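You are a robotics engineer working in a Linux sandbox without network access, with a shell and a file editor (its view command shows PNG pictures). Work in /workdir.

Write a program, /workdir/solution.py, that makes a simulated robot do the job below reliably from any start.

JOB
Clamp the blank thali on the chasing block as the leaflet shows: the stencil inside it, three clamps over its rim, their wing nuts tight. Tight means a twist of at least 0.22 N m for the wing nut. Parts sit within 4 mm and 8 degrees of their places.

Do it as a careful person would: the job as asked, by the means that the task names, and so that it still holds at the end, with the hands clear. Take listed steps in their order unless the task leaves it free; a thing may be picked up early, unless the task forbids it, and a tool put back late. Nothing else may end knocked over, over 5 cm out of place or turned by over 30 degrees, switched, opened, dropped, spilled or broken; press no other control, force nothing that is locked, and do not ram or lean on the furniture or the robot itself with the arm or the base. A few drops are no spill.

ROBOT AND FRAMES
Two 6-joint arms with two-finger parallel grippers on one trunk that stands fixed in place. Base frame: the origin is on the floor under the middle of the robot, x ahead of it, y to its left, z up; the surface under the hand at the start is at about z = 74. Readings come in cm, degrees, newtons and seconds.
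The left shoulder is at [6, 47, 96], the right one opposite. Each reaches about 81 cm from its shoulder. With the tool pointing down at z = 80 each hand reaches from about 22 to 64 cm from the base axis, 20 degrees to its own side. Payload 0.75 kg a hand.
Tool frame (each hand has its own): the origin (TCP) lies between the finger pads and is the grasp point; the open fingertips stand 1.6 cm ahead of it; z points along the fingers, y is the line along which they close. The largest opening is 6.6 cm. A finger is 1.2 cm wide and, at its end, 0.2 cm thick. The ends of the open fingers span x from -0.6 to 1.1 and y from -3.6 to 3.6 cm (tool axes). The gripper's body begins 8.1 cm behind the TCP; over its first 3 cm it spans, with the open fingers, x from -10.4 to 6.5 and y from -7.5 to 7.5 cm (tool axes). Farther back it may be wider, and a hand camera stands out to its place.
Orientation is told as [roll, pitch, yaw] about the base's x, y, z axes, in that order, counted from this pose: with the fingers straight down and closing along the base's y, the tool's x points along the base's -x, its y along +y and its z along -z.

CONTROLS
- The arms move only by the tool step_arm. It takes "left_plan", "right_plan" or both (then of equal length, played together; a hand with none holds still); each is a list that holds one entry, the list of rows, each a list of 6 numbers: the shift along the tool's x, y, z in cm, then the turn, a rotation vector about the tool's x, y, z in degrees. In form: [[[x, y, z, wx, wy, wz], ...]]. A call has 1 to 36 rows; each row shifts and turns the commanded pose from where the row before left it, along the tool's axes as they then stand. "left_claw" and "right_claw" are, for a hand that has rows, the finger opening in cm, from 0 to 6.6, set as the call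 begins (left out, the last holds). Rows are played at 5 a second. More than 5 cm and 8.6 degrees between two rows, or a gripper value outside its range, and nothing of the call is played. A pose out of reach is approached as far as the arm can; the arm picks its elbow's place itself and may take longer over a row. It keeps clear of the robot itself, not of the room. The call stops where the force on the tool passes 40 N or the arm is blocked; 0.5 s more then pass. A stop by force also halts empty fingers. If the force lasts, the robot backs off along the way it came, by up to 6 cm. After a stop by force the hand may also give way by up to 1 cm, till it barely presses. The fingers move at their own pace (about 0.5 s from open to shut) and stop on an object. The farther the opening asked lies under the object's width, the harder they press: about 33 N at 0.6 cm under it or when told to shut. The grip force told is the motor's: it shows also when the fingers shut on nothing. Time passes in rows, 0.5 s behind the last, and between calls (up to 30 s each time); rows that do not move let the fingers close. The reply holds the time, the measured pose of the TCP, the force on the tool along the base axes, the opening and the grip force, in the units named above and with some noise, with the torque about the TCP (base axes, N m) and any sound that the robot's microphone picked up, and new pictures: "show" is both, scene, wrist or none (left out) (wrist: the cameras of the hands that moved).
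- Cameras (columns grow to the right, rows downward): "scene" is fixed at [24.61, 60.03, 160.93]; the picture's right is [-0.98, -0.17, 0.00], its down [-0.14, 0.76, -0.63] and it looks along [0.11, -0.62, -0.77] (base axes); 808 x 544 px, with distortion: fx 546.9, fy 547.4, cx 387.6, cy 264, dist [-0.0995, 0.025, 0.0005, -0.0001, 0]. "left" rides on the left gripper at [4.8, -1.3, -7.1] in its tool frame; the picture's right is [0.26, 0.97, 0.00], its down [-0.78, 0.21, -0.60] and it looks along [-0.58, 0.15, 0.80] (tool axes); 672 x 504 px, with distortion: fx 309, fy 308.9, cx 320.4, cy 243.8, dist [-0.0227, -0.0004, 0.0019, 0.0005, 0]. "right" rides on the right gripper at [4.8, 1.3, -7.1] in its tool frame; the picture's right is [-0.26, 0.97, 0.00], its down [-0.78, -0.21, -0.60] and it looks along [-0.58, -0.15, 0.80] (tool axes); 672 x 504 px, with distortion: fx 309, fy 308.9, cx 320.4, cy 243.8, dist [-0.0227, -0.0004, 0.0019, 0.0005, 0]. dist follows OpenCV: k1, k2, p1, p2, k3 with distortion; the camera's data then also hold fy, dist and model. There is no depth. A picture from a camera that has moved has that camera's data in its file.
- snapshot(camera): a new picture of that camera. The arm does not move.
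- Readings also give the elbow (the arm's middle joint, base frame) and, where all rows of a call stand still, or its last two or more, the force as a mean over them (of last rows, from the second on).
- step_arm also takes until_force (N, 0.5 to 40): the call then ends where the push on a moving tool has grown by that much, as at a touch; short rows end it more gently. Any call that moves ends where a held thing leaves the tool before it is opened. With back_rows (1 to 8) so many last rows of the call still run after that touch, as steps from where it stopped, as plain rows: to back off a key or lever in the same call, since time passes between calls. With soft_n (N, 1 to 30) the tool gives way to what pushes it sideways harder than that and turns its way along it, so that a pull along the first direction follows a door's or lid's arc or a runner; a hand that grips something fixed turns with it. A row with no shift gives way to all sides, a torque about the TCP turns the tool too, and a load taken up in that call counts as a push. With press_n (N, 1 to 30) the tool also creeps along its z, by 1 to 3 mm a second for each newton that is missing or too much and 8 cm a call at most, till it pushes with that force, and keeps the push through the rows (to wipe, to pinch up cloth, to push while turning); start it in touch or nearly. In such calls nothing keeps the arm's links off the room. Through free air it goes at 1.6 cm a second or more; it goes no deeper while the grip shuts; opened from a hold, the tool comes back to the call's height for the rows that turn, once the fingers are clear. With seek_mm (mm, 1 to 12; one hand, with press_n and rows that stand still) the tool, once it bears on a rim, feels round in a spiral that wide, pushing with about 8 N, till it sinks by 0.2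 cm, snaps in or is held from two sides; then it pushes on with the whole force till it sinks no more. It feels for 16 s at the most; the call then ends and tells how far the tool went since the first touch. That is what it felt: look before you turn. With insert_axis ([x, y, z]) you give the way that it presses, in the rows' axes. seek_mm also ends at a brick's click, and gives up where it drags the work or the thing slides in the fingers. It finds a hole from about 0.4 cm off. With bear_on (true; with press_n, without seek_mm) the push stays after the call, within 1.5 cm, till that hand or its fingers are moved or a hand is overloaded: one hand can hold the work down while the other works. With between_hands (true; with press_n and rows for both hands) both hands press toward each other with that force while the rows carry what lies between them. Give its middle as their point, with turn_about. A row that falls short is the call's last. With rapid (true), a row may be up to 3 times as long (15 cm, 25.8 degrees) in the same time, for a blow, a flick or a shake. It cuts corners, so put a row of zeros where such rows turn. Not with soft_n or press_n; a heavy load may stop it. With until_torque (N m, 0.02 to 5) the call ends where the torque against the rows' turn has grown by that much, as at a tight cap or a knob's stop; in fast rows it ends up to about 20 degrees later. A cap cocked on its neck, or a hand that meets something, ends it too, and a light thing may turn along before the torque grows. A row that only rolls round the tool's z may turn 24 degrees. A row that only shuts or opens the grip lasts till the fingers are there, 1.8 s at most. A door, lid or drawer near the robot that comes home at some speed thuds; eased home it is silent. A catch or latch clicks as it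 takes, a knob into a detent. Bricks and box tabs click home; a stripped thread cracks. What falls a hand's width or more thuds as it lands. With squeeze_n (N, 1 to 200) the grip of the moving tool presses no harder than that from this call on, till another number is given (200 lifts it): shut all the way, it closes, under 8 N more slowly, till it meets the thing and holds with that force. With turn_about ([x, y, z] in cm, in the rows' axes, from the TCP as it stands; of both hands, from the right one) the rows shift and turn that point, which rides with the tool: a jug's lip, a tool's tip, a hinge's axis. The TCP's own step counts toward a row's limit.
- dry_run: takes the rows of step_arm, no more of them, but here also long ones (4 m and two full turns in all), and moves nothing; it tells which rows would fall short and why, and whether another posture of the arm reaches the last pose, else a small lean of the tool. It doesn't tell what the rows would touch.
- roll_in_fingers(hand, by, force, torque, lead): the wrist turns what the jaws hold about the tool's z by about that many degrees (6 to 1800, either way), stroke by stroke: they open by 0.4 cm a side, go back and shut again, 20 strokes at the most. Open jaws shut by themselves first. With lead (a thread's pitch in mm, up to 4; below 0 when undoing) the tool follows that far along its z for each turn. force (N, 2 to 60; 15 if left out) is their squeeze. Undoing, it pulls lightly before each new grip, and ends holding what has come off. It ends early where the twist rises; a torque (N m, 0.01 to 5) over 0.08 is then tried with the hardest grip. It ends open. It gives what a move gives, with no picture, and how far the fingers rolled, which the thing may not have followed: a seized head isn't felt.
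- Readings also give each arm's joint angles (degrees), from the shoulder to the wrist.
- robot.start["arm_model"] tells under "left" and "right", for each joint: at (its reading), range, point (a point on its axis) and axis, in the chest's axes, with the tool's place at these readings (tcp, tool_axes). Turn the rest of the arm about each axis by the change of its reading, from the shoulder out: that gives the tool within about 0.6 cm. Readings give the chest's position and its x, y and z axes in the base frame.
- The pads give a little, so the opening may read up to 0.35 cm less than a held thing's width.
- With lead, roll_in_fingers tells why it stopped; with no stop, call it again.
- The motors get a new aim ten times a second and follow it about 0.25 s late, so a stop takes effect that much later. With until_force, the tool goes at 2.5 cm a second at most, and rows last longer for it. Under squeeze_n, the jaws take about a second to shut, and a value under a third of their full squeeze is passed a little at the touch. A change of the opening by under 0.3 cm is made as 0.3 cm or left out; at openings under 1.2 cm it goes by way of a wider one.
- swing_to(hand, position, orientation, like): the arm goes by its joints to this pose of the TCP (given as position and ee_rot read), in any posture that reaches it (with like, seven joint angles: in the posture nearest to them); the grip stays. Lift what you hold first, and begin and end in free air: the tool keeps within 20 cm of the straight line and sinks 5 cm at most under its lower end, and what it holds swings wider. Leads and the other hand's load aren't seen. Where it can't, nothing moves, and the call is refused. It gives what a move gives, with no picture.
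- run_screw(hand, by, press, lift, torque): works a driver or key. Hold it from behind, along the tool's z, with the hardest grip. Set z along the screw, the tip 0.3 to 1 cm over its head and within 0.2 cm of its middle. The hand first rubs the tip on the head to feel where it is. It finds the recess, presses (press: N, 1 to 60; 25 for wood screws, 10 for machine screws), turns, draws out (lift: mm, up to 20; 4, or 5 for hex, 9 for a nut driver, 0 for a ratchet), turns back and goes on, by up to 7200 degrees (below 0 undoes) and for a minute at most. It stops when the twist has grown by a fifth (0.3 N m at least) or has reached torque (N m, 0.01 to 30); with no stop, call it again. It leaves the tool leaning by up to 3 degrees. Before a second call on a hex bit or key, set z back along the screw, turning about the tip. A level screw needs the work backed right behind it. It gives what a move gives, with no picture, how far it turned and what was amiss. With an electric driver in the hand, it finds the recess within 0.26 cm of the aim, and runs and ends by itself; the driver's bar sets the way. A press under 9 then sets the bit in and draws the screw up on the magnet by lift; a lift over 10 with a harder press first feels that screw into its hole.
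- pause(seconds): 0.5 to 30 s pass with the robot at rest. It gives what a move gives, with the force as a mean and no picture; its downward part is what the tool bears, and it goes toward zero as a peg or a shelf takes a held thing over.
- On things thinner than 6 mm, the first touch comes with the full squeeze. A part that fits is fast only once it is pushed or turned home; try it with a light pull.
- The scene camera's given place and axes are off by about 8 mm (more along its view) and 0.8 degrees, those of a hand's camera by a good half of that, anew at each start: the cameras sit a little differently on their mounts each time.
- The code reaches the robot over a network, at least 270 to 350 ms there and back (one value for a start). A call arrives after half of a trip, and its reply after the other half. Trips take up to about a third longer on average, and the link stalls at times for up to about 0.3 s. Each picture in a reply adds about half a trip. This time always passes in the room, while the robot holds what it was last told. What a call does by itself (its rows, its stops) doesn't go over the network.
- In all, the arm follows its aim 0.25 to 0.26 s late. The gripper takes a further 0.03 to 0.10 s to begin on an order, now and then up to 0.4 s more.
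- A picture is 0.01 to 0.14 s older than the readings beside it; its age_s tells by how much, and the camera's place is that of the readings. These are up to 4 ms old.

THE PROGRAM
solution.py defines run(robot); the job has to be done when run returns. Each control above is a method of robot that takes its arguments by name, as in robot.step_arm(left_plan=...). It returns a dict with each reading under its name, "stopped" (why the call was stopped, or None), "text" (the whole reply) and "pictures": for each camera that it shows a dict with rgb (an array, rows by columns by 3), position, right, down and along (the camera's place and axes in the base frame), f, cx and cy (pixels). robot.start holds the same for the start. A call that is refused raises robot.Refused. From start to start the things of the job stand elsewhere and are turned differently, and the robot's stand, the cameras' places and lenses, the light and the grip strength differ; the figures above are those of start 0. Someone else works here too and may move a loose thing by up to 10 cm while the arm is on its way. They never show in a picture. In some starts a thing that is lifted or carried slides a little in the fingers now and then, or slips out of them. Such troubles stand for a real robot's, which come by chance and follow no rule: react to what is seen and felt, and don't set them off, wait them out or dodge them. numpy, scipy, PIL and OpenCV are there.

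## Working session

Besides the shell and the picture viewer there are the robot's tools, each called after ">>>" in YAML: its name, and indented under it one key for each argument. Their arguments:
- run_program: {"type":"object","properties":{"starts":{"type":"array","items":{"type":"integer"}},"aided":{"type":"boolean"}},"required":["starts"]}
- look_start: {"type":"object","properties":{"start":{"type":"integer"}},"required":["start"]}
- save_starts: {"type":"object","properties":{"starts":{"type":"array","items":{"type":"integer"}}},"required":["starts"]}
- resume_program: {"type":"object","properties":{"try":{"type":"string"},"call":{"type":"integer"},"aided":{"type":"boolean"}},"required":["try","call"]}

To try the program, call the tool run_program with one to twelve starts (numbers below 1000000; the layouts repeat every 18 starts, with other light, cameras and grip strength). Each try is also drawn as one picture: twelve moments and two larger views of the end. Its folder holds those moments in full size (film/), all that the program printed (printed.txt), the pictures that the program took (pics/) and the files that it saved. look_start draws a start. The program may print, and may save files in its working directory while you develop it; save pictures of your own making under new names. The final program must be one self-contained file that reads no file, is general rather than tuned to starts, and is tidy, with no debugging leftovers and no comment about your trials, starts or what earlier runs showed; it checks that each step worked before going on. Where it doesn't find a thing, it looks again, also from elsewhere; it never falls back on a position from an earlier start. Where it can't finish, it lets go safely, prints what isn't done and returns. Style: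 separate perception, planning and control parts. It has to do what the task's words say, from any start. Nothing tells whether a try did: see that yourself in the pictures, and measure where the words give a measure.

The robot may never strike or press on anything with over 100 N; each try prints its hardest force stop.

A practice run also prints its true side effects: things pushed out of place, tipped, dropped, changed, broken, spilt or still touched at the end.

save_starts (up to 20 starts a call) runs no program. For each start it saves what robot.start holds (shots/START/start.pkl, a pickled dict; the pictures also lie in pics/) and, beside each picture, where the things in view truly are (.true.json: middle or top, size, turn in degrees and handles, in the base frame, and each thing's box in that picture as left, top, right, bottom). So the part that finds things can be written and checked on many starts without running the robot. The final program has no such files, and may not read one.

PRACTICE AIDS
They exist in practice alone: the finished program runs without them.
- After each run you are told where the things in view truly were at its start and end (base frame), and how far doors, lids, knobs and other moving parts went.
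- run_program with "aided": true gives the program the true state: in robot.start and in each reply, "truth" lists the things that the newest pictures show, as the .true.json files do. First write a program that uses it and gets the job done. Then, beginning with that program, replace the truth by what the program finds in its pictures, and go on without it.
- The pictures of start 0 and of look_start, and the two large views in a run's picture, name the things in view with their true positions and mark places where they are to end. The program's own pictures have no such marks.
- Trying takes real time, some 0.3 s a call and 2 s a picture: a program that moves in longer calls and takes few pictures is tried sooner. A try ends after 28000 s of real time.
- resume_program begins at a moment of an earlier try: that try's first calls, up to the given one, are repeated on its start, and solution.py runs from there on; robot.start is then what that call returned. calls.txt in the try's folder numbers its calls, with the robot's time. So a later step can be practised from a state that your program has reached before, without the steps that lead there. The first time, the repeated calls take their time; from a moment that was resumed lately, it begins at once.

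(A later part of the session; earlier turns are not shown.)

```bash
cd /workdir && wc -l src/*.py && cat src/a_head.py src/b_geometry.py src/c_models.py
```

```text
    18 src/a_head.py
   119 src/b_geometry.py
   355 src/c_models.py
   251 src/d_perception.py
   304 src/e_finding.py
   109 src/f_planning.py
   274 src/g_tasks.py
   177 src/h_control.py
   497 src/i_job.py
  2104 total
"""Clamp the thali on the chasing block: thali, stencil, three clamps, three wing nuts.

The hand cameras find every part by fitting its edges. The block serves as a turntable: both
hands turn it so that each stud comes within reach. Lengths are in cm, angles in degrees.
"""
from contextlib import suppress
from dataclasses import dataclass, field, replace
from functools import cache, cached_property

import cv2
import numpy as np
from numpy.linalg import inv, norm
from scipy.spatial import ConvexHull
from scipy.spatial.transform import Rotation


class Trouble(Exception):
    """A step did not work out; the caller may look again and retry."""
# ======================================================================================
# Geometry and kinematics (poses are 4 x 4 matrices; most functions also take stacks)
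# ======================================================================================

def rot(axis, degrees):
    a = np.radians(degrees)
    i, j = {'x': (1, 2), 'y': (2, 0), 'z': (0, 1)}[axis]
    T = np.zeros(np.shape(a) + (4, 4)) + np.eye(4)
    T[..., i, i] = T[..., j, j] = np.cos(a)
    T[..., j, i], T[..., i, j] = np.sin(a), -np.sin(a)
    return T


def shift(x=0., y=0., z=0.):
    p = np.stack(np.broadcast_arrays(x, y, z), -1)
    T = np.zeros(p.shape[:-1] + (4, 4)) + np.eye(4)
    T[..., :3, 3] = p
    return T


def frame(R, p):
    T = shift(*np.moveaxis(np.asarray(p, float), -1, 0)) + np.zeros(np.shape(R)[:-2] + (4, 4))
    T[..., :3, :3] = R
    return T


def twist(x):
    """Pose from a shift and a rotation vector."""
    x = np.asarray(x, float)
    return frame(Rotation.from_rotvec(x[..., 3:], degrees=True).as_matrix(), x[..., :3])


def untwist(T):
    return np.concatenate([T[..., :3, 3], Rotation.from_matrix(T[..., :3, :3]).as_rotvec(degrees=True)], -1)


def apply(T, points):
    return points @ np.swapaxes(T[..., :3, :3], -1, -2) + T[..., None, :3, 3]


def spot(T, point=(0, 0, 0)):
    return T[..., :3, :3] @ np.asarray(point, float) + T[..., :3, 3]


def unit(v):
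    return v / np.maximum(norm(v, axis=-1, keepdims=True), 1e-9)


def wrap(angle, period=360):
    return (angle + period / 2) % period - period / 2


def bearing(v):
    return np.degrees(np.arctan2(v[..., 1], v[..., 0]))


def yaw(T):
    return bearing(T[..., :2, 0])


def arccos(c):
    return np.degrees(np.arccos(np.clip(c, -1, 1)))


def tilt(T):
    return arccos(T[..., 2, 2])


def swing(a, b):
    """The least turn that takes direction a to direction b."""
    a, b = unit(np.asarray(a, float)), unit(np.asarray(b, float))
    v = unit(np.cross(a, b)) * arccos((a * b).sum(-1))[..., None]
    return twist(np.concatenate([0 * v, v], -1))


def grid(*axes):
    return [a.ravel() for a in np.meshgrid(*axes, indexing='ij')]


def span(limit, step):
    n = round(limit / step)
    return np.arange(-n, n + 1) * step


def jacobian(f, x, h=1e-3):
    y = f(x)
    return y, np.stack([(f(x + h * e) - y) / h for e in np.eye(len(x))], -1)


def adjoint(T):
    """The matrix that turns a small twist into the same motion as the frame T sees it."""
    return jacobian(lambda x: untwist(inv(T) @ twist(x) @ T), np.zeros(6))[1]


UP = np.array([0., 0, 1])
DOWN = rot('y', 180)
SIDES = ('left', 'right')
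SHOULDER = {'left': np.array([6., 47, 96]), 'right': np.array([6., -47, 96])}
ELBOW_OFFSET, LINK, HAND_LENGTH = 5.955, 30., 19.98


def forward(side, q):
    a = np.moveaxis(q, -1, 0)
    return (shift(*SHOULDER[side]) @ rot('z', a[0]) @ rot('y', a[1]) @ shift(ELBOW_OFFSET, 0, LINK)
            @ rot('y', a[2]) @ shift(z=LINK) @ rot('z', a[3]) @ rot('y', a[4]) @ rot('z', a[5])
            @ shift(z=HAND_LENGTH))


def inverse(side, T):
    """Elbow-up joint angles; a pose out of reach gives a stretched elbow."""
    wrist = spot(T, (0, 0, -HAND_LENGTH)) - SHOULDER[side]
    upper, skew = np.hypot(ELBOW_OFFSET, LINK), np.degrees(np.arctan2(ELBOW_OFFSET, LINK))
    bend = np.radians(arccos(((wrist ** 2).sum(-1) - upper ** 2 - LINK ** 2) / (2 * upper * LINK)))
    waist, elbow = bearing(wrist), np.degrees(bend) + skew
    shoulder = arccos(unit(wrist)[..., 2]) - skew - np.degrees(
        np.arctan2(LINK * np.sin(bend), upper + LINK * np.cos(bend)))
    W = rot('y', -shoulder - elbow) @ rot('z', -waist) @ T
    return np.stack([waist, shoulder, elbow, bearing(W[..., :2, 2]), tilt(W),
                     np.degrees(np.arctan2(W[..., 2, 1], -W[..., 2, 0]))], -1)
# ======================================================================================
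# Models of the things and of the hand
# ======================================================================================

def ring(r, z, n, x=0., y=0.):
    a = np.arange(n) * 2 * np.pi / n
    return np.c_[x + r * np.cos(a), y + r * np.sin(a), np.full(n, z)]


def corners(xs, ys, zs):
    return np.stack(grid(xs, ys, zs), -1).astype(float)


class Shape:
    """Edges to look for in pictures, and convex solids that hide things and must not be hit."""

    def __init__(self, step=1.):
        self.step, self.solids, self.cones = step, [], []
        self.points, self.tangents = np.zeros((0, 3)), np.zeros((0, 3))

    def add(self, points, tangents):
        self.points, self.tangents = np.r_[self.points, points], np.r_[self.tangents, unit(tangents)]

    def line(self, *knots):
        for a, b in zip(np.array(knots, float), np.array(knots[1:], float)):
            n = max(1, round(norm(b - a) / self.step))
            self.add(a + (np.arange(n)[:, None] + .5) / n * (b - a), np.tile(b - a, (n, 1)))

    def circle(self, r, z, x=0., y=0.):
        p = ring(r, z, max(10, int(2 * np.pi * r / self.step)), x, y)
        self.add(p, np.cross(UP, p - (x, y, z)))

    def solid(self, vertices):
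        self.solids.append(np.array(vertices, float))
        return self

    def cone(self, r0, z0, r1, z1, x=0., y=0., marks=0, sides=12):
        """A round solid whose outline is looked for at so many heights."""
        self.cones += [(x, y, r0 + t * (r1 - r0), z0 + t * (z1 - z0), (r1 - r0) / (z1 - z0))
                       for t in (np.arange(marks) + .5) / max(marks, 1)]
        self.solid(np.r_[ring(r0, z0, sides, x, y), ring(r1, z1, sides, x, y)])

    @cached_property
    def faces(self):
        return [np.unique(ConvexHull(v).equations.round(4), axis=0) for v in self.solids]

    @cached_property
    def vertices(self):
        return np.concatenate(self.solids)

    @cached_property
    def middle(self):
        return (self.vertices.min(0) + self.vertices.max(0)) / 2

    def hides(self, eye, points):
        planes = np.concatenate(self.faces)
        starts = np.cumsum([0] + [len(f) for f in self.faces[:-1]])
        rate = (eye - points) @ planes[:, :3].T
        t = -(points @ planes[:, :3].T + planes[:, 3] + .02) / np.where(np.abs(rate) < 1e-9, 1e-9, rate)
        enter = np.maximum.reduceat(np.where(rate < 0, t, 0), starts, 1)
        leave = np.minimum.reduceat(np.where(rate >= 0, t, 1), starts, 1)
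        return (np.maximum(enter, 0) < np.minimum(leave, 1)).any(1)

    def edges(self, eye):
        """The edge points that show from the eye, and their directions."""
        points, tangents = [self.points], [self.tangents]
        if self.cones:
            x, y, r, z, slope = np.array(self.cones).T
            toward = eye[:2] - np.c_[x, y]
            half = arccos((r + slope * (eye[2] - z)) / norm(toward, axis=1))
            for a in np.radians([bearing(toward) - half, bearing(toward) + half]):
                points.append(np.c_[x + r * np.cos(a), y + r * np.sin(a), z])
                tangents.append(unit(np.c_[slope * np.cos(a), slope * np.sin(a), np.ones(len(a))]))
        points, tangents = np.concatenate(points), np.concatenate(tangents)
        shown = ~self.hides(eye, points)
        return points[shown], tangents[shown]

    def distance(self, points, horizon=7.):
        """Signed distance from the solids, up to the horizon."""
        result = np.full(len(points), horizon)

        def within(vertices, p):
            return ((p > vertices.min(0) - horizon) & (p < vertices.max(0) + horizon)).all(1)

        near = np.flatnonzero(within(self.vertices, points))
        for vertices, planes in zip(self.solids, self.faces):
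            i = near[within(vertices, points[near])]
            result[i] = np.minimum(result[i], (points[i] @ planes[:, :3].T + planes[:, 3]).max(1))
        return result


TABLE_HEIGHT, BOARD_HEIGHT = 74., 1.2
RACK, RACK_HEIGHT = ((-11.85, -8.1), (-33.5, -16.5)), 2.2
BLOCK_RADIUS, BLOCK_TOP, PAD_TOP = 13.5, 4.5, 4.8
STUD_CIRCLE, STUD_TOP, CLAMP_TOP = 10.29, 9.4, 7.7
STUDS = rot('z', np.array([0, 120, 240])) @ shift(STUD_CIRCLE)
THALI_RADIUS, THALI_WALL, THALI_HEIGHT, THALI_FLOOR = 8.5, .2, 2., .3
STENCIL_RADIUS, KNOB_RADIUS, KNOB_TOP, LEAF_PITCH = 7.95, 1.18, 3.4, 30
CLAMP_NOSE, CLAMP_HEEL, CLAMP_HEIGHT, CLAMP_BAR = -2.6, 2.7, 3.2, .9
WING = np.array([(.83, .26), (1.68, .7), (2.09, 1.75), (2.11, 2.04), (1.93, 2.29), (1.56, 2.41),
                 (1.17, 2.3), (.7, 1.24)])
NUT_LEAD, THREAD_PITCH = 1., .125
FINGER_TIP, FINGER_MIDDLE, OPEN = 1.6, .25, 6.6
PADS = shift(FINGER_MIDDLE, 0, FINGER_TIP - .6)


def block_shape(studs=True):
    s = Shape(.6)
    for r, z in ((BLOCK_RADIUS, BLOCK_TOP - .29), (8., PAD_TOP), (BLOCK_RADIUS, 3.), (BLOCK_RADIUS, 1.)):
        s.circle(r, z)
    s.cone(BLOCK_RADIUS, 0, BLOCK_RADIUS, BLOCK_TOP - .29, sides=48)
    s.cone(BLOCK_RADIUS, BLOCK_TOP - .29, BLOCK_RADIUS - .29, BLOCK_TOP, sides=48)
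    for stud in STUDS if studs else ():
        x, y, _ = spot(stud)
        s.cone(.39, BLOCK_TOP, .39, STUD_TOP - .08, x, y, marks=20)
        s.circle(.32, STUD_TOP, x, y)
        for place, height in (((2.2, 1.4, 0), 1.), ((2.2, -1.4, 0), 1.), ((-5.785, 7.803, 0), .8)):
            s.cone(.29, BLOCK_TOP, .29, BLOCK_TOP + height, *spot(stud, place)[:2], marks=4, sides=8)
    return s


def board_shape():
    """The felt board with its frame, the rack and the pegs; x points away from the robot."""
    s = Shape(.5)
    for (x0, x1), (y0, y1), z in (((-14.4, 14.4), (-35.4, 35.4), 0), (*RACK, 0), (*RACK, RACK_HEIGHT)):
        s.line((x0, y0, z), (x1, y0, z), (x1, y1, z), (x0, y1, z), (x0, y0, z))
    s.solid(corners((-15, 15), (-36, 36), (-BOARD_HEIGHT, 0)))
    s.solid(corners(*RACK, (0, RACK_HEIGHT)))
    s.solid(corners((-10.3, -9.7), (-32, -18), (RACK_HEIGHT, 3.2)))
    for y in (17, 24.5, 32):
        s.cone(.3, 0, .3, .8, -10, y, sides=8)
        s.circle(.3, .8, -10, y)
    return s


def thali_shape():
    s = Shape(.35)
    inner = THALI_RADIUS - THALI_WALL
    s.circle(THALI_RADIUS, THALI_HEIGHT - .03)
    s.circle(8.33, .1)
    s.cone(8.1, 0, 8.1, THALI_FLOOR, sides=24)
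    section = ((8.15, 0), (8.33, 0), (inner + .04, THALI_HEIGHT), (THALI_RADIUS, THALI_HEIGHT))
    wall = np.stack([ring(r, z, 24) for r, z in section], 1)
    for k in range(24):
        s.solid(np.r_[wall[k - 1], wall[k]])
    return s


def stencil_shape(leaves=True):
    s = Shape(.4)
    s.circle(STENCIL_RADIUS, .15)
    s.cone(STENCIL_RADIUS, 0, STENCIL_RADIUS, .15, sides=24)
    s.cone(.75, .15, .75, 1.4)
    s.cone(KNOB_RADIUS, 1.4, KNOB_RADIUS, 2.85, marks=8)
    s.cone(KNOB_RADIUS, 2.85, .7, KNOB_TOP)
    leaf = np.array([(2.4, 0, .15), (3.5, .3, .15), (4.5, .5, .15), (5.3, .57, .15), (6.1, .35, .15), (6.92, 0, .15)])
    for angle in range(0, 360 * leaves, LEAF_PITCH):
        for sign in (-1, 1):
            s.line(*apply(rot('z', angle), leaf * (1, sign, 1)))
    return s


def clamp_shape():
    s = Shape(.2)
    under, inner = CLAMP_HEIGHT - CLAMP_BAR, CLAMP_HEEL - 1
    outline = [(CLAMP_NOSE, CLAMP_HEIGHT), (CLAMP_HEEL, CLAMP_HEIGHT), (CLAMP_HEEL, 0), (inner, 0),
               (inner, under), (CLAMP_NOSE, under)]
    for y in (-1, 1):
        s.line(*[(x, y, z) for x, z in outline + outline[:1]])
    for x, z in outline:
        s.line((x, -1, z), (x, 1, z))
    s.circle(.46, CLAMP_HEIGHT)
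    s.circle(.46, under)
    s.solid(corners((CLAMP_NOSE, CLAMP_HEEL), (-1, 1), (under, CLAMP_HEIGHT)))
    return s.solid(corners((inner, CLAMP_HEEL), (-1, 1), (0, CLAMP_HEIGHT)))


def nut_shape():
    s = Shape(.16)
    for r, z in ((.95, 0), (.82, 1.2), (.415, 0), (.415, 1.2)):
        s.circle(r, z)
    s.cone(.95, 0, .82, 1.2, marks=7, sides=16)
    for sign in (-1, 1):
        faces = [[(sign * x, y, z) for x, z in WING] for y in (-.175, .175)]
        s.line(*faces[0])
        s.line(*faces[1])
        s.solid(faces[0] + faces[1])
    return s


def finger_point(gap, sign, x, y, z):
    """A point of one finger: x from its middle line, y outward from its pad."""
    return FINGER_MIDDLE + x, sign * (gap / 2 + y + .101 * (FINGER_TIP - z)), z


def finger_thickness(back):
    return .196 + .342 * np.minimum(back, 6)


def finger_section(gap, sign, back):
    """The four corners of a finger so far behind its tip."""
    z, thick = FINGER_TIP - back, finger_thickness(back)
    return np.array([finger_point(gap, sign, x, y, z) for x, y in (
        (-.484 - .364 * min(back, 5.5), 0), (.484 + .22 * back, 0),
        (.484 + .2 * back, thick), (-.484 - .2 * back, thick))])


def finger_shape(gap):
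    s = Shape(.22)
    for sign in (-1, 1):
        tip, low, high = (finger_section(gap, sign, back) for back in (0, 3.2, 5.5))
        s.line(tip[1], tip[0], high[0])
        s.line(tip[2], low[2])
        s.solid(np.r_[tip, high, finger_section(gap, sign, 7.6)])
        knuckle = [(2 + x, sign * (gap / 2 + y), -5 + z) for x, z, _ in ring(1.1, 0, 8) for y in (.2, 2.7)]
        s.solid(knuckle + [(x, sign * (gap / 2 + y), z) for x, z in ((-1.9, -6), (1.3, -8)) for y in (.2, 2.9)])
    return s


def finger_balls(gap, backs):
    """Corners of the fingers as rows of x, y, z and the room that each of these points needs."""
    balls = np.array([(*p, .12 * back) for sign in (-1, 1) for back in backs for p in finger_section(1, sign, back)])
    return balls + np.multiply.outer(np.subtract(gap, 1) / 2, np.sign(balls) * (0, 1, 0, 0))


def hand_balls(side, gap):
    body = [(2, y, -5, 1.9) for y in span(4.4, 2.2)]
    body += [(x, y, -8.5, 2.3) for x in (-1, 1) for y in span(6.3, 2.1)]
    body += [(x, y, -11.3, 2.4) for x in (-5, -7.2, -9.4) for y in (-1.2, 1.2)]
    body += [(5.4, 1.3 if side == 'right' else -1.3, -7.9, 2.3)] + [(0, 0, z, 4.8) for z in (-13, -16.5, -20)]
    fingers = finger_balls(gap, (0, .5, 1, 1.6, 2.3, 3, 4, 5, 6, 7))
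    return np.concatenate([fingers, np.broadcast_to(body, np.shape(gap) + np.shape(body))], -2)


def hand_shape():
    """A hull round the whole hand, for the other one to keep away from."""
    boxes = (((-3.3, 3.3), (-8.6, 8.6), (-6.2, -10.8)), ((-11.8, -3), (-3.6, 3.6), (-9, -13.7)),
             ((3, 7.7), (-3.6, 3.6), (-5.6, -10.2)), ((-4, 4), (-4, 4), (-10, -25)), ((-.5, 1), (-2, 2), (0, FINGER_TIP)))
    return Shape().solid(np.concatenate([corners(*box) for box in boxes]))


def room_shape():
    """The robot's own trunk and shoulder posts."""
    s = Shape().solid(corners((-30, 16.9), (-70, 70), (0, 83.5)))
    for x, y, z in SHOULDER.values():
        s.cone(10, 83, 8, z + 4, x, y)
    return s


BLOCK, BLOCK_RIMS, BOARD, ROOM = block_shape(), block_shape(studs=False), board_shape(), room_shape()
THALI, STENCIL, CLAMP, NUT, HAND = thali_shape(), stencil_shape(), clamp_shape(), nut_shape(), hand_shape()
TABLE = Shape().solid(corners((-200, 200), (-200, 200), (-30, -BOARD_HEIGHT)))
UNSEEN = Shape().solid(corners((0, 200), (-200, 200), (70, 87))).solid(corners((60, 200), (-200, 200), (70, 101)))
CLUTTER = Shape().solid(corners((-35, 15), (-60, 60), (0, 3.3)))
LEAFLET_ZONE = Shape().solid([(x, y, z) for x, z in ((15, -2), (22, 26), (60, 26), (60, -2)) for y in (-36, 36)])


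@dataclass(frozen=True)
class Colour:
    hue: tuple
    tolerance: tuple
    brightness: tuple

    def likeness(self, tones):
        low, high = self.brightness
        bright = np.clip(np.minimum(tones[..., 2] - low, high - tones[..., 2]) / .2 + .5, 0, 1)
        off = (((tones[..., :2] - self.hue) / self.tolerance) ** 2).sum(-1)
        return (bright / (1 + off ** 2)).astype(np.float32)


FELT = Colour((-.37, .2), (.17, .15), (3.5, 5.2))
BRASS = Colour((.04, .28), (.075, .14), (4.45, 6))
STEEL = Colour((-.04, -.04), (.08, .09), (4.7, 6))
BLACK_STEEL = Colour((-.04, -.06), (.11, .12), (3, 5))


@dataclass
class Pinch:
    """Pairs of opposite spots on a part; the tool may pitch about the line that joins them."""
    pairs: np.ndarray
    flaw: float = 0.
    spares: tuple = (1.3, .6)
    depths: tuple = (.55, .9)
    leans: tuple = (-15, 0, 15)
    slides: tuple = (0,)


def turned(pair, *angles):
    return apply(rot('z', np.array(angles)), np.array(pair, float))


@dataclass(eq=False)
class Kind:
    """A kind of part. Over its seat, it arrives at the entry height, is aimed at the hover height,
    and may be let go from the drop height."""
    name: str
    shape: Shape
    colour: Colour
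    radius: float
    count: int
    seat_height: float
    seat_pitch: float
    hover: float
    entry: float
    drop: float
    pinches: list
    rests: tuple = ((0, 0, 1),)
    wobble: float = 0.
    lookalikes: tuple = ()

    @property
    def small(self):
        return self.count > 1

    def seats(self, stud):
        """Every right pose on the block."""
        centre = np.eye(4) if stud is None else STUDS[stud]
        return centre @ shift(z=self.seat_height) @ rot('z', np.arange(0, 360, self.seat_pitch))

    def sits(self, stud, pose):
        """Whether a pose on the block is close enough to a right one."""
        off = inv(self.seats(stud)) @ pose
        square = self.seat_pitch < LEAF_PITCH or np.abs(yaw(off)).min() < 6
        nut = self.seat_height > CLAMP_TOP
        return square and norm(off[0, :2, 3]) < .33 and off[0, 2, 3] < .35 + .25 * nut and tilt(off[0]) < 4 + 6 * nut


def turn_about(point, axis, degrees):
    return shift(*point) @ twist(np.r_[0, 0, 0, degrees * unit(np.array(axis))]) @ shift(*-np.array(point))


THALIS = Kind('thali', THALI, BRASS, 8., 1, PAD_TOP, 10, 1.2, 6., 1.,
              [Pinch(turned([(8.26, 0, 1.55), (8.46, 0, 1.55)], *range(0, 360, 15)), 0, (2.2,), (1.,), (0,))])
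STENCILS = Kind('stencil', STENCIL, STEEL, 8., 1, PAD_TOP + THALI_FLOOR, LEAF_PITCH, 2.4, 6., 1.,
                [Pinch(turned([(-KNOB_RADIUS, 0, 2.15), (KNOB_RADIUS, 0, 2.15)], *range(0, 180, 15)), 0, (2.2,), (.8,), (0,))])
CLAMPS = Kind('clamp', CLAMP, BLACK_STEEL, 1.6, 3, BLOCK_TOP, 360, 2.95, 5.5, .85,
              [Pinch([[(1.9, -1, 2.6), (1.9, 1, 2.6)]]),
               Pinch([[(x, -1, 2.9), (x, 1, 2.9)] for x in (.6, -1.2)], .5, depths=(.55,)),
               Pinch([[(CLAMP_NOSE, 0, 2.8), (CLAMP_HEEL, 0, 2.8)]], .6),
               Pinch([[(-1.2, 0, 2.3), (-1.2, 0, 3.2)], [(2.2, 0, 0), (2.2, 0, 3.2)], [(1.7, 0, 1), (2.7, 0, 1)]], .8,
                     depths=(.7,))],
              ((.47, 0, .88), (0, 1, 0), (0, -1, 0), (-1, 0, 0)), 16,
              [turn_about((.05, 0, 2.75), axis, 180) for axis in np.eye(3)] + [turn_about((2.7, 0, 3.2), (1, 0, 1), 180)])
NUTS = Kind('wing nut', NUT, BRASS, 1.2, 3, STUD_TOP - NUT_LEAD, 15, 1.35, 3.5, .45,
            [Pinch([[(-2.1, 0, 1.85), (2.1, 0, 1.85)]], depths=(.8,), leans=span(21, 7), slides=span(.4, .2)),
             Pinch([[(-1.9, 0, 1.25), (1.9, 0, 1.25)]], 1.2, (1.6,), (.55, .8)),
             Pinch(turned([(1.03, 0, 1.98), (2.01, 0, 1.56)], 0, 180), .3, (1.1, .7), (.6, .85), span(12, 6), span(.2, .2)),
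             Pinch(turned([(0, .62, 0), (0, .62, 1.2)], 0, 180), 1., depths=(.4,)),
             Pinch(turned([(0, -.89, .6), (0, .89, .6)], 0, -25, 25), .3, depths=(.45,)),
             Pinch(turned([(-1.7, 0, .75), (2.05, 0, 2.1)], 0, 180), 1.5, depths=(.55,)),
             Pinch(turned([(.75, 0, 0), (1.4, 0, 2.38)], 0, 180), 1.5, depths=(.55,)),
             Pinch(turned([(1.5, -.17, 1.6), (1.5, .17, 1.6)], 0, 180), 1., depths=(.55,))],
            ((0, 0, 1), (0, .91, -.41), (0, -.91, -.41), *corners((-.3, 0, .3), (-1, 1), (-.1,))), 24,
            [turn_about((0, 0, 1.2), (1, 0, 0), angle) for angle in (-50, 50)])
KINDS = (THALIS, STENCILS, CLAMPS, NUTS)
```

```bash
cd /workdir && cat src/i_job.py
```

```text
# ======================================================================================
# The job
# ======================================================================================

SURVEY = ((30, 38), (50, 38), (50, 20), (30, 20), (28, 2), (46, 2))
PARKING = {side: shift(29, np.sign(place[1]) * 41, 102) @ DOWN for side, place in SHOULDER.items()}
STEPS = 36
TIGHT = .6


def note(*words):
    pass


class Eyes:
    """Moves the hands about in free air, and keeps the scene up to date with their cameras."""

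    def __init__(self, rig):
        self.rig, self.arms, self.calibration = rig, list(rig.arms.values()), rig.calibration
        self.scene = Scene(rig.calibration)

    def travel(self, arm, goal, alone=True, **options):
        other = self.arms[arm is self.arms[0]]
        if alone:
            self.park(other)
        balls = hand_balls(arm.side, OPEN)
        if arm.load:
            balls = np.r_[balls, np.pad(apply(arm.load.pose, arm.load.kind.shape.vertices[::2]), ((0, 0), (0, 1)), constant_values=.3)]
        path = route(arm.side, arm.joints, inverse(arm.side, goal), self.scene.hazards() + [(HAND, other.tool)], balls)
        stop = self.rig.follow({arm: paced(arm.side, path, 2.2 if arm.load else 3.5)}, **options)
        if stop:
            raise Trouble(f'stopped on the way: {stop}')

    def park(self, arm):
        if norm(spot(arm.tool) - spot(PARKING[arm.side])) > 4:
            self.travel(arm, PARKING[arm.side], alone=False)

    def look(self, arm, target, distance, slant=0., earlier=()):
        eyes = [spot(view.pose) for view in earlier]
        goal = viewpoint(arm, self.scene.hazards(), np.array(target, float), distance, slant, eyes)
        self.travel(arm, goal, claws=None if arm.load else {arm: OPEN}, look=True)
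        return self.rig.view(arm)

    def survey(self, arm):
        outward = np.sign(SHOULDER[arm.side][1])
        return (self.look(arm, (x, y * outward, TABLE_HEIGHT + 1), 32) for x, y in SURVEY)

    def nearest_arm(self, place):
        return min(self.arms, key=lambda arm: norm(place - SHOULDER[arm.side]) + .3 * norm(place - spot(arm.tool)))

    def calibrate(self):
        """Learn the cameras' mounts and the joints' errors, and find the block and the board."""
        shots = []
        for arm in self.arms:
            self.park(arm)
        for arm in self.arms[::-1]:
            pictures = [self.rig.robot.start['pictures'][arm.side]]
            for _ in self.survey(arm):
                pictures.append(arm.picture)
                shots.append((arm, arm.picture, arm.readings, arm.gap))
            self.calibration.mount[arm.side], quality = camera_mount(pictures, self.calibration.mount[arm.side])
            arm.cast = colour_cast([View(picture, None) for picture in pictures[1:]])
            if self.scene.home is None:
                found = block_in(self.rig.view(arm), shift(46, 0, TABLE_HEIGHT + BOARD_HEIGHT), 22)
                self.calibration.block_moved(found.pose, 10, 30)
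                self.scene.home = found.pose
            views = []
            for distance, slant in ((34, 10), (28, 30), (24, 30), (28, 40), (24, 30)):
                views.append(self.look(arm, spot(self.scene.block, (0, 0, 4)), distance, slant, views))
                shots.append((arm, arm.picture, arm.readings, arm.gap))
                self.sight_block(arm, views[-1], search=len(views) < 3)
        views = [arm.view_of(*shot) for arm, *shot in shots]
        self.scene.board, self.scene.home = find_board(views, self.scene.block).pose, self.scene.block
        return views

    def sight_block(self, arm, view, hiding=(), search=False):
        """The block's pose as this view shows it. The sighting also refines the calibration."""
        block, others = self.scene.block, self.scene.work()[1:] + list(hiding)
        found = best(fit([view], BLOCK, block, reaches, (.6, 2), others) for reaches in ((14, 10, 7, 4, 3, 2), (5, 3, 2, 2)))
        if search and found.quality < .72:
            pose = block_in(view, block, 12).pose
            pose = pose @ rot('z', -120 * round(yaw(inv(block) @ pose) / 120))
            others = [(shape, pose @ inv(block) @ place) for shape, place in others]
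            found = best([found, fit([view], BLOCK, pose, (5, 3, 2, 2), (.6, 2), others)])
        note('block', found.quality, found.count, untwist(inv(block) @ found.pose))
        if found.quality > .5 and found.count > 40:
            self.calibration.update(arm.side, arm.readings, inv(view.pose) @ found.pose, found.information)
        return found

    def find_block(self, arm):
        views = []
        for _ in range(4):
            views.append(self.look(arm, spot(self.scene.block, (0, 0, 4)), 26, 25, views))
            if self.sight_block(arm, views[-1], search=True).quality > .6:
                return
        raise Trouble('the block is not where it was')

    def inspect(self, kind, place):
        """Look closely at a place; a part of this kind that lies there joins the loose ones."""
        arm, views = self.nearest_arm(place), []
        for slant in (0, 35, 35, 25, 45, 15):
            views.append(self.look(arm, place, 16 if kind.small else 24, slant, views))
            if len(views) >= 3:
                found = (small_part_in if kind.small else disc_in)(views, kind, place, self.scene.solids())
                note('inspect', kind.name, place, found.quality, spot(found.pose), tilt(found.pose))
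                if not .3 < found.quality < .58:
                    break
        if found.quality > .48:
            self.scene.enter(kind, grounded(kind.shape, found.pose, self.scene.solids()), self.scene.block)

    def take_stock(self, views):
        for kind in KINDS:
            for place in self.scene.candidates(views, kind)[:self.scene.missing(kind) + 3]:
                known = any(p.kind is kind and norm((p.middle - place)[:2]) < 2.6 for p in self.scene.loose)
                if self.scene.missing(kind) and not known:
                    self.inspect(kind, place)

    def restock(self, kind):
        views = []
        for arm in self.arms[::1 if kind in (THALIS, NUTS) else -1]:
            if self.scene.missing(kind):
                views += self.survey(arm)
                self.take_stock(views)


class Job:
    """The leaflet's steps, each checked, with recovery from whatever goes wrong on the way."""

    def __init__(self, robot):
        self.rig = Rig(robot)
        self.eyes = Eyes(self.rig)
        self.arms, self.scene = self.eyes.arms, self.eyes.scene
        self.failures, self.rests = [], 0

    def work(self):
        """Take the steps in their order; after trouble, get clear and go on from the state that is found."""
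        shaken = False
        for _ in range(STEPS):
            try:
                if shaken:
                    self.recover()
                shaken = False
                if not self.step():
                    return
            except Trouble as trouble:
                note('TROUBLE', trouble)
                shaken = True
                self.get_clear()

    def finish(self):
        """Set down whatever is still held, and take both hands away."""
        for arm in self.arms:
            with suppress(Trouble):
                if arm.load:
                    self.put_down(arm, arm.load.origin)
        self.get_clear()
        for arm in self.arms:
            with suppress(Trouble):
                self.eyes.park(arm)

    def undone(self):
        scene = self.scene
        left = [f'{len(scene.free_studs(kind))} {kind.name} not in place' for kind in KINDS if scene.free_studs(kind)]
        left += ['1 wing nut not tight' for nut in scene.on_block(NUTS) if not nut.tight]
        return left + (['the block not turned back'] if scene.board is not None and abs(scene.turned) > 12 else [])

    def step(self):
        scene = self.scene
        slack = [nut for nut in scene.on_block(NUTS) if not nut.tight]
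        due = [kind for kind in KINDS if scene.free_studs(kind)]
        if scene.board is None:
            self.eyes.take_stock(self.eyes.calibrate())
        elif slack:
            self.tighten(slack[0])
            if slack[0].tight:
                self.turn_block(-scene.turned)
        elif due:
            self.advance(due[0])
        elif abs(scene.turned) > 12:
            self.turn_block(-scene.turned)
        else:
            return False
        return True

    def get_clear(self):
        """Lift the hands off the work; an empty one opens first."""
        for arm in self.arms:
            with suppress(Trouble):
                if arm.load and arm.gap < .08:
                    arm.load = None
                if not arm.load:
                    self.rig.hold([arm], 3, claws={arm: arm.gap + 1.3}, squeeze_n=200)
                rise = np.clip(self.scene.block[2, 3] + 15 - spot(arm.tool)[2], 0, STANDOFF)
                if rise > 0:
                    self.rig.line(arm, withdrawn(arm.tool, rise))

    def recover(self):
        """See where the block is now, and put back what a hand still holds."""
        if self.scene.board is not None:
            self.eyes.find_block(self.eyes.nearest_arm(spot(self.scene.block)))
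        for arm in self.arms:
            if arm.load:
                self.put_down(arm, arm.load.origin)

    # ---- turning the block ----

    def turn_block(self, turn, within=7.):
        goal = yaw(self.scene.block) + turn
        for _ in range(10):
            left = wrap(goal - yaw(self.scene.block))
            if abs(left) < within:
                return
            self.stroke(left)
        raise Trouble('the block does not turn')

    def stroke(self, turn):
        """Hold two studs and carry the block round, and back toward its own place."""
        start = self.scene.block
        turn, holds = plan_stroke(self.arms, self.scene, turn)
        note('STROKE', turn, [(k, lean_of(h).round()) for k, h in holds])
        for arm, (stud, hold) in zip(self.arms, holds):
            self.eyes.travel(arm, withdrawn(start @ hold, STANDOFF), alone=arm is self.arms[0], claws={arm: HANDLE_GAP}, look=True)
            self.eyes.sight_block(arm, self.rig.view(arm))
            self.descend(arm, self.scene.block @ hold, 2.)
            note('handle', spot(arm.tool) - spot(self.scene.block @ hold))
        on_nut = any(self.scene.nut_on(stud) for stud, _ in holds)
        self.rig.hold(self.arms, 6, claws=dict.fromkeys(self.arms, 0), squeeze_n=12 if on_nut else 200)
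        note('gaps', [arm.gap for arm in self.arms])
        start = self.scene.block
        holds = [inv(start) @ arm.tool for arm in self.arms]
        goal, block, aimed = shift(*self.scene.home[:2, 3], start[2, 3]) @ rot('z', yaw(start) + turn), start, start
        for _ in range(3 if min(arm.gap for arm in self.arms) > .4 else 0):
            way = untwist(inv(block) @ goal)
            if abs(way[5]) < 3:
                break
            way *= 1 if block is start else min(1, 12 / abs(way[5]))
            blocks = aimed @ twist(np.linspace(0, 1, int(abs(way[5]) / 3) + 3)[1:, None] * way)
            stop = self.rig.follow({arm: inverse(arm.side, blocks @ hold) for arm, hold in zip(self.arms, holds)}, free=False)
            aimed, block = blocks[-1], held_block(start, holds, [arm.tool for arm in self.arms])
            note('turned', stop, untwist(inv(goal) @ block), *[self.rig.robot.last[a.side + '_ft_force'] for a in self.arms])
            if stop:
                break
        self.rig.relax(self.arms)
        self.rig.hold(self.arms, 3, claws=dict.fromkeys(self.arms, HANDLE_GAP), squeeze_n=200)
        self.rig.follow({arm: straight(arm.side, arm.tool, withdrawn(arm.tool, STANDOFF), 5) for arm in self.arms})
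        self.rig.calibration.block_moved(block, 1, 5)
        self.eyes.find_block(self.arms[1])
        note('stroke', turn, untwist(inv(start) @ self.scene.block), untwist(inv(self.scene.home) @ self.scene.block))

    def descend(self, arm, tool, free):
        """Come down on a pose from above, correcting the way while still so far off."""
        self.rig.line(arm, withdrawn(tool, free), 1.2)
        self.rig.settle(arm, withdrawn(tool, free), .15, .3, 3)
        self.rig.line(arm, tool, .6, free=False)
        self.rig.nudge(arm, tool)

    # ---- moving a part ----

    def advance(self, kind):
        """One try at getting a further part of this kind onto its seat."""
        self.eyes.restock(kind)
        parts = [part for part in self.scene.loose if part.kind is kind]
        plan = plan_transfer(self.arms, parts, self.scene, self.failures, 2 * self.rests)
        if plan.arm is None:
            self.scene.loose = [part for part in self.scene.loose if part not in parts]
            raise Trouble(f'no {kind.name} within reach')
        note('PLAN', kind.name, plan.arm.side, plan.cost, 'seated', plan.seated, 'turn', plan.turn, 'at', plan.part.middle, tilt(plan.part.pose),
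             'width', plan.grasp.widths, 'shown', plan.grasp.shown, 'leans', lean_of(plan.part.pose @ inv(plan.grasp.grips)), lean_of(plan.target @ inv(plan.grasp.grips)))
        self.turn_block(plan.turn)
        self.pick(plan.arm, plan.part, plan.grasp)
        if plan.seated:
            self.mount(plan.arm, plan.stud)
        else:
            self.lay_down(plan.arm)

    def pick(self, arm, part, grasp):
        kind, tool = part.kind, part.pose @ inv(grasp.grips)
        self.failures.append(tool)
        self.eyes.travel(arm, withdrawn(tool, STANDOFF), claws={arm: grasp.openings}, look=True)
        self.scene.loose.remove(part)
        seen = best(fit([self.rig.view(arm)], kind.shape, part.pose, reaches, ((.3, .3, .08), (1, 1, 2)), self.scene.solids(),
                        shift(*part.middle)) for reaches in ((12, 8, 5, 3, 2), (5, 3, 2)))
        change = spot(seen.pose @ inv(part.pose) @ tool) - spot(tool)
        note('pre', seen.quality, seen.count, change)
        if seen.quality < .4 or norm(change) > .8:
            self.failures.pop()
            raise Trouble(f'the {kind.name} is no longer there')
        tool = shift(*change) @ tool
        self.descend(arm, shift(z=-.2) @ tool, 1.7)
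        miss = spot(inv(arm.tool) @ tool)
        note('down', spot(arm.tool) - spot(tool))
        self.rig.hold([arm], 4, claws={arm: 0})
        note('gap', arm.gap, grasp.widths)
        load = Load(kind, shift(miss[0], 0, miss[2]) @ grasp.grips, grasp.widths, grasp.openings, grasp.shown, arm.tool)
        if not load.fills(arm.gap):
            self.rig.hold([arm], 3, claws={arm: grasp.openings})
            raise Trouble(f'the fingers miss the {kind.name}')
        arm.load = load
        self.rig.line(arm, shift(z=STANDOFF + 1) @ arm.tool, 1.2, look=True)
        self.check_grip(arm)
        self.failures.pop()

    def check_grip(self, arm):
        """Feel that the part is still there and, if it shows, measure how it lies in the fingers."""
        load = arm.load
        if not load.fills(arm.gap):
            raise Trouble(f'the {load.kind.name} has slipped')
        if load.shown > .3:
            seen = held_part_in(self.rig.view(arm), load.kind, arm.tool, load.pose)
            note('grip', seen.quality, seen.count, arm.gap, untwist(inv(arm.tool @ PADS) @ seen.pose @ inv(load.pose) @ PADS))
            if seen.quality < .4:
                raise Trouble(f'the {load.kind.name} is not well in the fingers')
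            load.pose = inv(arm.tool) @ seen.pose

    def carry(self, arm, pose):
        self.eyes.travel(arm, pose @ inv(arm.load.pose), look=True)

    def aim(self, arm, seat):
        """From one picture: the tool's pose that puts the part on its seat, and how far off the part is now."""
        load = arm.load
        self.check_grip(arm)
        self.eyes.sight_block(arm, self.rig.view(arm), [(load.kind.shape, arm.tool @ load.pose)])
        held = arm.tool @ load.pose
        block = fit([self.rig.view(arm)], BLOCK, self.scene.block, (5, 3, 2, 2), (.06, .15),
                    self.scene.work()[1:] + [(load.kind.shape, held)], self.scene.block @ seat)
        if block.quality < .45 and block.count > 40:
            raise Trouble('the block is not where it was')
        seat = block.pose @ seat
        if load.kind in (THALIS, NUTS):
            seat = seat @ rot('z', yaw(inv(seat) @ held))
        note('aim', block.quality, block.count, spot(inv(self.scene.block) @ block.pose), untwist(inv(seat) @ held))
        return seat @ inv(load.pose), untwist(inv(seat) @ held)

    def mount(self, arm, stud):
        load, kind = arm.load, arm.load.kind
        plan = plan_mount(arm, Part(kind, arm.tool @ load.pose), Grasps.of(load), self.scene, [stud], np.zeros(1), np.zeros(1))
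        note('mount', plan.cost, plan.stud)
        if plan.cost > 9 + 2 * self.rests:
            return self.lay_down(arm)
        self.carry(arm, self.scene.block @ shift(z=kind.entry) @ plan.target)
        goal, off = self.aim(arm, plan.target)
        for _ in range(6):
            self.rig.line(arm, shift(z=kind.hover + .4) @ goal, .8)
            for _ in range(3):
                self.rig.settle(arm, shift(z=kind.hover) @ goal)
                goal, off = self.aim(arm, plan.target)
                if norm(off[:2]) < .1 and norm(off[3:]) < 2.5:
                    break
            if self.lower(arm, goal) < kind.drop or not kind.small:
                break
            goal, off = self.aim(arm, plan.target)
        else:
            raise Trouble(f'the {kind.name} does not go onto its seat')
        turn = yaw(inv(self.scene.block @ plan.target) @ arm.tool @ load.pose) if kind is NUTS else 0
        self.release(arm)
        self.check_seat(arm, kind, plan.target @ rot('z', turn))

    def lower(self, arm, goal):
        """Go down in short steps, feeling sideways where the part does not follow; tell how high it stays."""
        height, stalls = spot(arm.tool)[2] - spot(goal)[2], 0
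        while height > .15 and stalls < 6 and arm.load.fills(arm.gap):
            feel = spot(rot('z', 137 * stalls), (.08 * max(stalls - 1, 0) ** .5, 0, max(height - .5, -.1)))
            self.rig.line(arm, shift(*feel) @ goal, .3, free=False)
            now = spot(arm.tool)[2] - spot(goal)[2]
            note('lower', stalls, spot(arm.tool) - spot(goal), arm.gap)
            height, stalls = min(height, now), 0 if now < height - .15 else stalls + 1
        return height

    def release(self, arm):
        self.rig.hold([arm], 3, claws={arm: arm.load.opening})
        arm.load = None
        self.rig.line(arm, withdrawn(arm.tool, STANDOFF + 1), 1.2)

    def lay_down(self, arm):
        load = arm.load
        plan = plan_rest(arm, Part(load.kind, arm.tool @ load.pose), Grasps.of(load), self.scene)
        self.rests += 1
        note('REST', plan.cost)
        if plan.grasp is None:
            return self.put_down(arm, load.origin)
        pose = self.scene.block @ plan.target
        self.carry(arm, shift(z=STANDOFF) @ pose)
        self.check_grip(arm)
        self.put_down(arm, pose @ inv(load.pose))

    def put_down(self, arm, tool):
        """Set the load down with the tool at about this pose, and see how it has come to lie."""
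        kind = arm.load.kind
        if norm(spot(arm.tool) - spot(tool)) > STANDOFF + 2:
            self.eyes.travel(arm, shift(z=STANDOFF) @ tool)
        self.rig.line(arm, tool, .8, free=False)
        place = spot(arm.tool @ arm.load.pose, kind.shape.middle)
        self.release(arm)
        self.eyes.inspect(kind, place)

    def check_seat(self, arm, kind, seat):
        """Look at a part that was let go on its seat; it counts as mounted only if it sits right."""
        views, others = [], self.scene.work()
        for slant in (25, 40):
            views.append(self.eyes.look(arm, spot(self.scene.block @ seat, kind.shape.middle), 17 if kind.small else 25, slant, views))
        block = fit(views, BLOCK, self.scene.block, (6, 4, 3, 2), (.3, .5), others[1:] + [(kind.shape, self.scene.block @ seat)]).pose
        turns = span(80, 20) if kind is NUTS else (-8, 0, 8)
        seen = best(fit(views, kind.shape, block @ seat @ rot('z', turn), (10, 6, 4, 3, 2), (.4, 8), others) for turn in turns)
        note('SEAT', kind.name, seen.quality, untwist(inv(block @ seat) @ seen.pose))
        if seen.quality < .45 or not self.scene.enter(kind, seen.pose, block):
            raise Trouble(f'the {kind.name} does not sit on its seat')
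        self.rests = 0

    # ---- tightening ----

    def tighten(self, nut):
        """Straddle the wings with the fingers and turn the nut by half turns; when it gets stiff, wring it."""
        arm, turn, attitude = plan_fork(self.arms, self.scene, nut)
        note('FORK', arm.side, turn, lean_of(attitude))
        self.turn_block(turn)
        self.eyes.travel(arm, shift(z=STANDOFF) @ self.fork_pose(arm, nut, attitude), claws={arm: FORK_GAP}, look=True)
        self.eyes.sight_block(arm, self.rig.view(arm))
        stiff = False
        for k in range(40):
            tool = self.fork_pose(arm, nut, attitude)
            self.rig.settle(arm, rolled_to(arm, shift(z=FORK_LIFT) @ tool, arm.joints[5]), .5, .4, 3)
            self.wind_to(arm, tool, look=True)
            off = self.sight_nut(arm, nut)
            if off is None:
                self.scene.mounted.remove(nut)
                self.eyes.find_block(arm)
                return self.check_seat(arm, NUTS, nut.pose)
            tool = self.fork_pose(arm, nut, attitude)
            if abs(inverse(arm.side, tool)[5] - arm.joints[5]) > 5:
                self.wind_to(arm, tool)
            self.rig.settle(arm, shift(z=FORK_LIFT - .4) @ tool, .3, .7, 3)
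            self.rig.line(arm, tool, .7, free=False)
            if spot(arm.tool)[2] > spot(tool)[2] + .7:
                note('blocked', spot(arm.tool) - spot(tool))
            elif k and nut.down and (stiff or abs(off) > 45):
                nut.tight, stiff = self.wring(arm, nut, tool), False
            else:
                self.rig.nudge(arm, tool)
                stiff = self.spin(arm, nut)
            if nut.tight:
                self.rig.line(arm, shift(z=STANDOFF) @ arm.tool)
                return
        raise Trouble('the nut does not get tight')

    def fork_pose(self, arm, nut, attitude):
        """The tool's pose for the start of a stroke: square to the wings, with the wrist wound back."""
        pose = self.scene.block @ nut.pose
        tool = square_to(fork_tools(pose, attitude), pose[:3, 0])
        return rolled_to(arm, tool, wrap(inverse(arm.side, tool)[5] + 60, 180) - 60)

    def wind_to(self, arm, tool, **options):
        self.rig.roll(arm, inverse(arm.side, tool)[5] - arm.joints[5], 22, **options)

    def sight_nut(self, arm, nut):
        """Renew a mounted nut's pose; tell how far it is turned from the last one, or None if it does not show."""
        block = self.scene.block
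        seen = nut_in(self.rig.view(arm), block @ nut.pose, self.scene.work(nut))
        pose, off = inv(block) @ seen.pose, wrap(yaw(inv(block @ nut.pose) @ seen.pose), 180)
        note('nut', seen.quality, off, spot(inv(STUDS[nut.stud]) @ pose), tilt(pose))
        if seen.quality < .4 or tilt(pose) > 12 or norm((spot(pose) - spot(STUDS[nut.stud]))[:2]) > .8:
            return None
        nut.pose = shift(*spot(pose)) @ rot('z', yaw(pose))
        return off

    def spin(self, arm, nut):
        """Push the wings round with the open fingers; tell whether the nut resisted."""
        start = arm.joints[5]
        stop = self.rig.roll(arm, FORK_END - start, 7 if nut.down else 12, until_torque=.25)
        note('fork', spot(arm.tool) - spot(self.scene.block @ nut.pose), start, arm.joints[5], arm.twisting, str(stop)[:20])
        nut.pose = nut.pose @ rot('z', min(start + FORK_PLAY - arm.joints[5], 0))
        self.rig.roll(arm, max(start - arm.joints[5], -35), 15)
        return bool(stop)

    def wring(self, arm, nut, tool):
        """Pinch the nut's body, next to the wings, and twist it about the stud; tell whether it got tight."""
        self.rig.line(arm, shift(z=-.4) @ tool @ rot('z', 20), free=False)
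        self.rig.hold([arm], 3, claws={arm: 0})
        self.rig.relax([arm])
        axis, start, turned = shift(*spot(self.scene.block @ nut.pose)), forward(arm.side, arm.aim + arm.offsets), 0
        while 1.4 < arm.gap < 2.4 and arm.twisting < TIGHT and turned < 80:
            turned += 4 if arm.twisting < .25 else 2
            tool = axis @ rot('z', -turned) @ inv(axis) @ start
            if np.isinf(strain(arm, tool)) or self.rig.command({arm: inverse(arm.side, np.array([tool, tool])) - arm.offsets}):
                break
            note('wring', turned, arm.joints[5], arm.gap, arm.twisting)
        tight = arm.twisting >= TIGHT and arm.gap > 1.4
        self.rig.relax([arm])
        self.rig.hold([arm], 2, claws={arm: FORK_GAP})
        return tight


def run(robot):
    job = Job(robot)
    job.work()
    job.finish()
    undone = job.undone()
    print('Not done: ' + '; '.join(undone) if undone else 'The thali is clamped, with all three wing nuts tight.')
```

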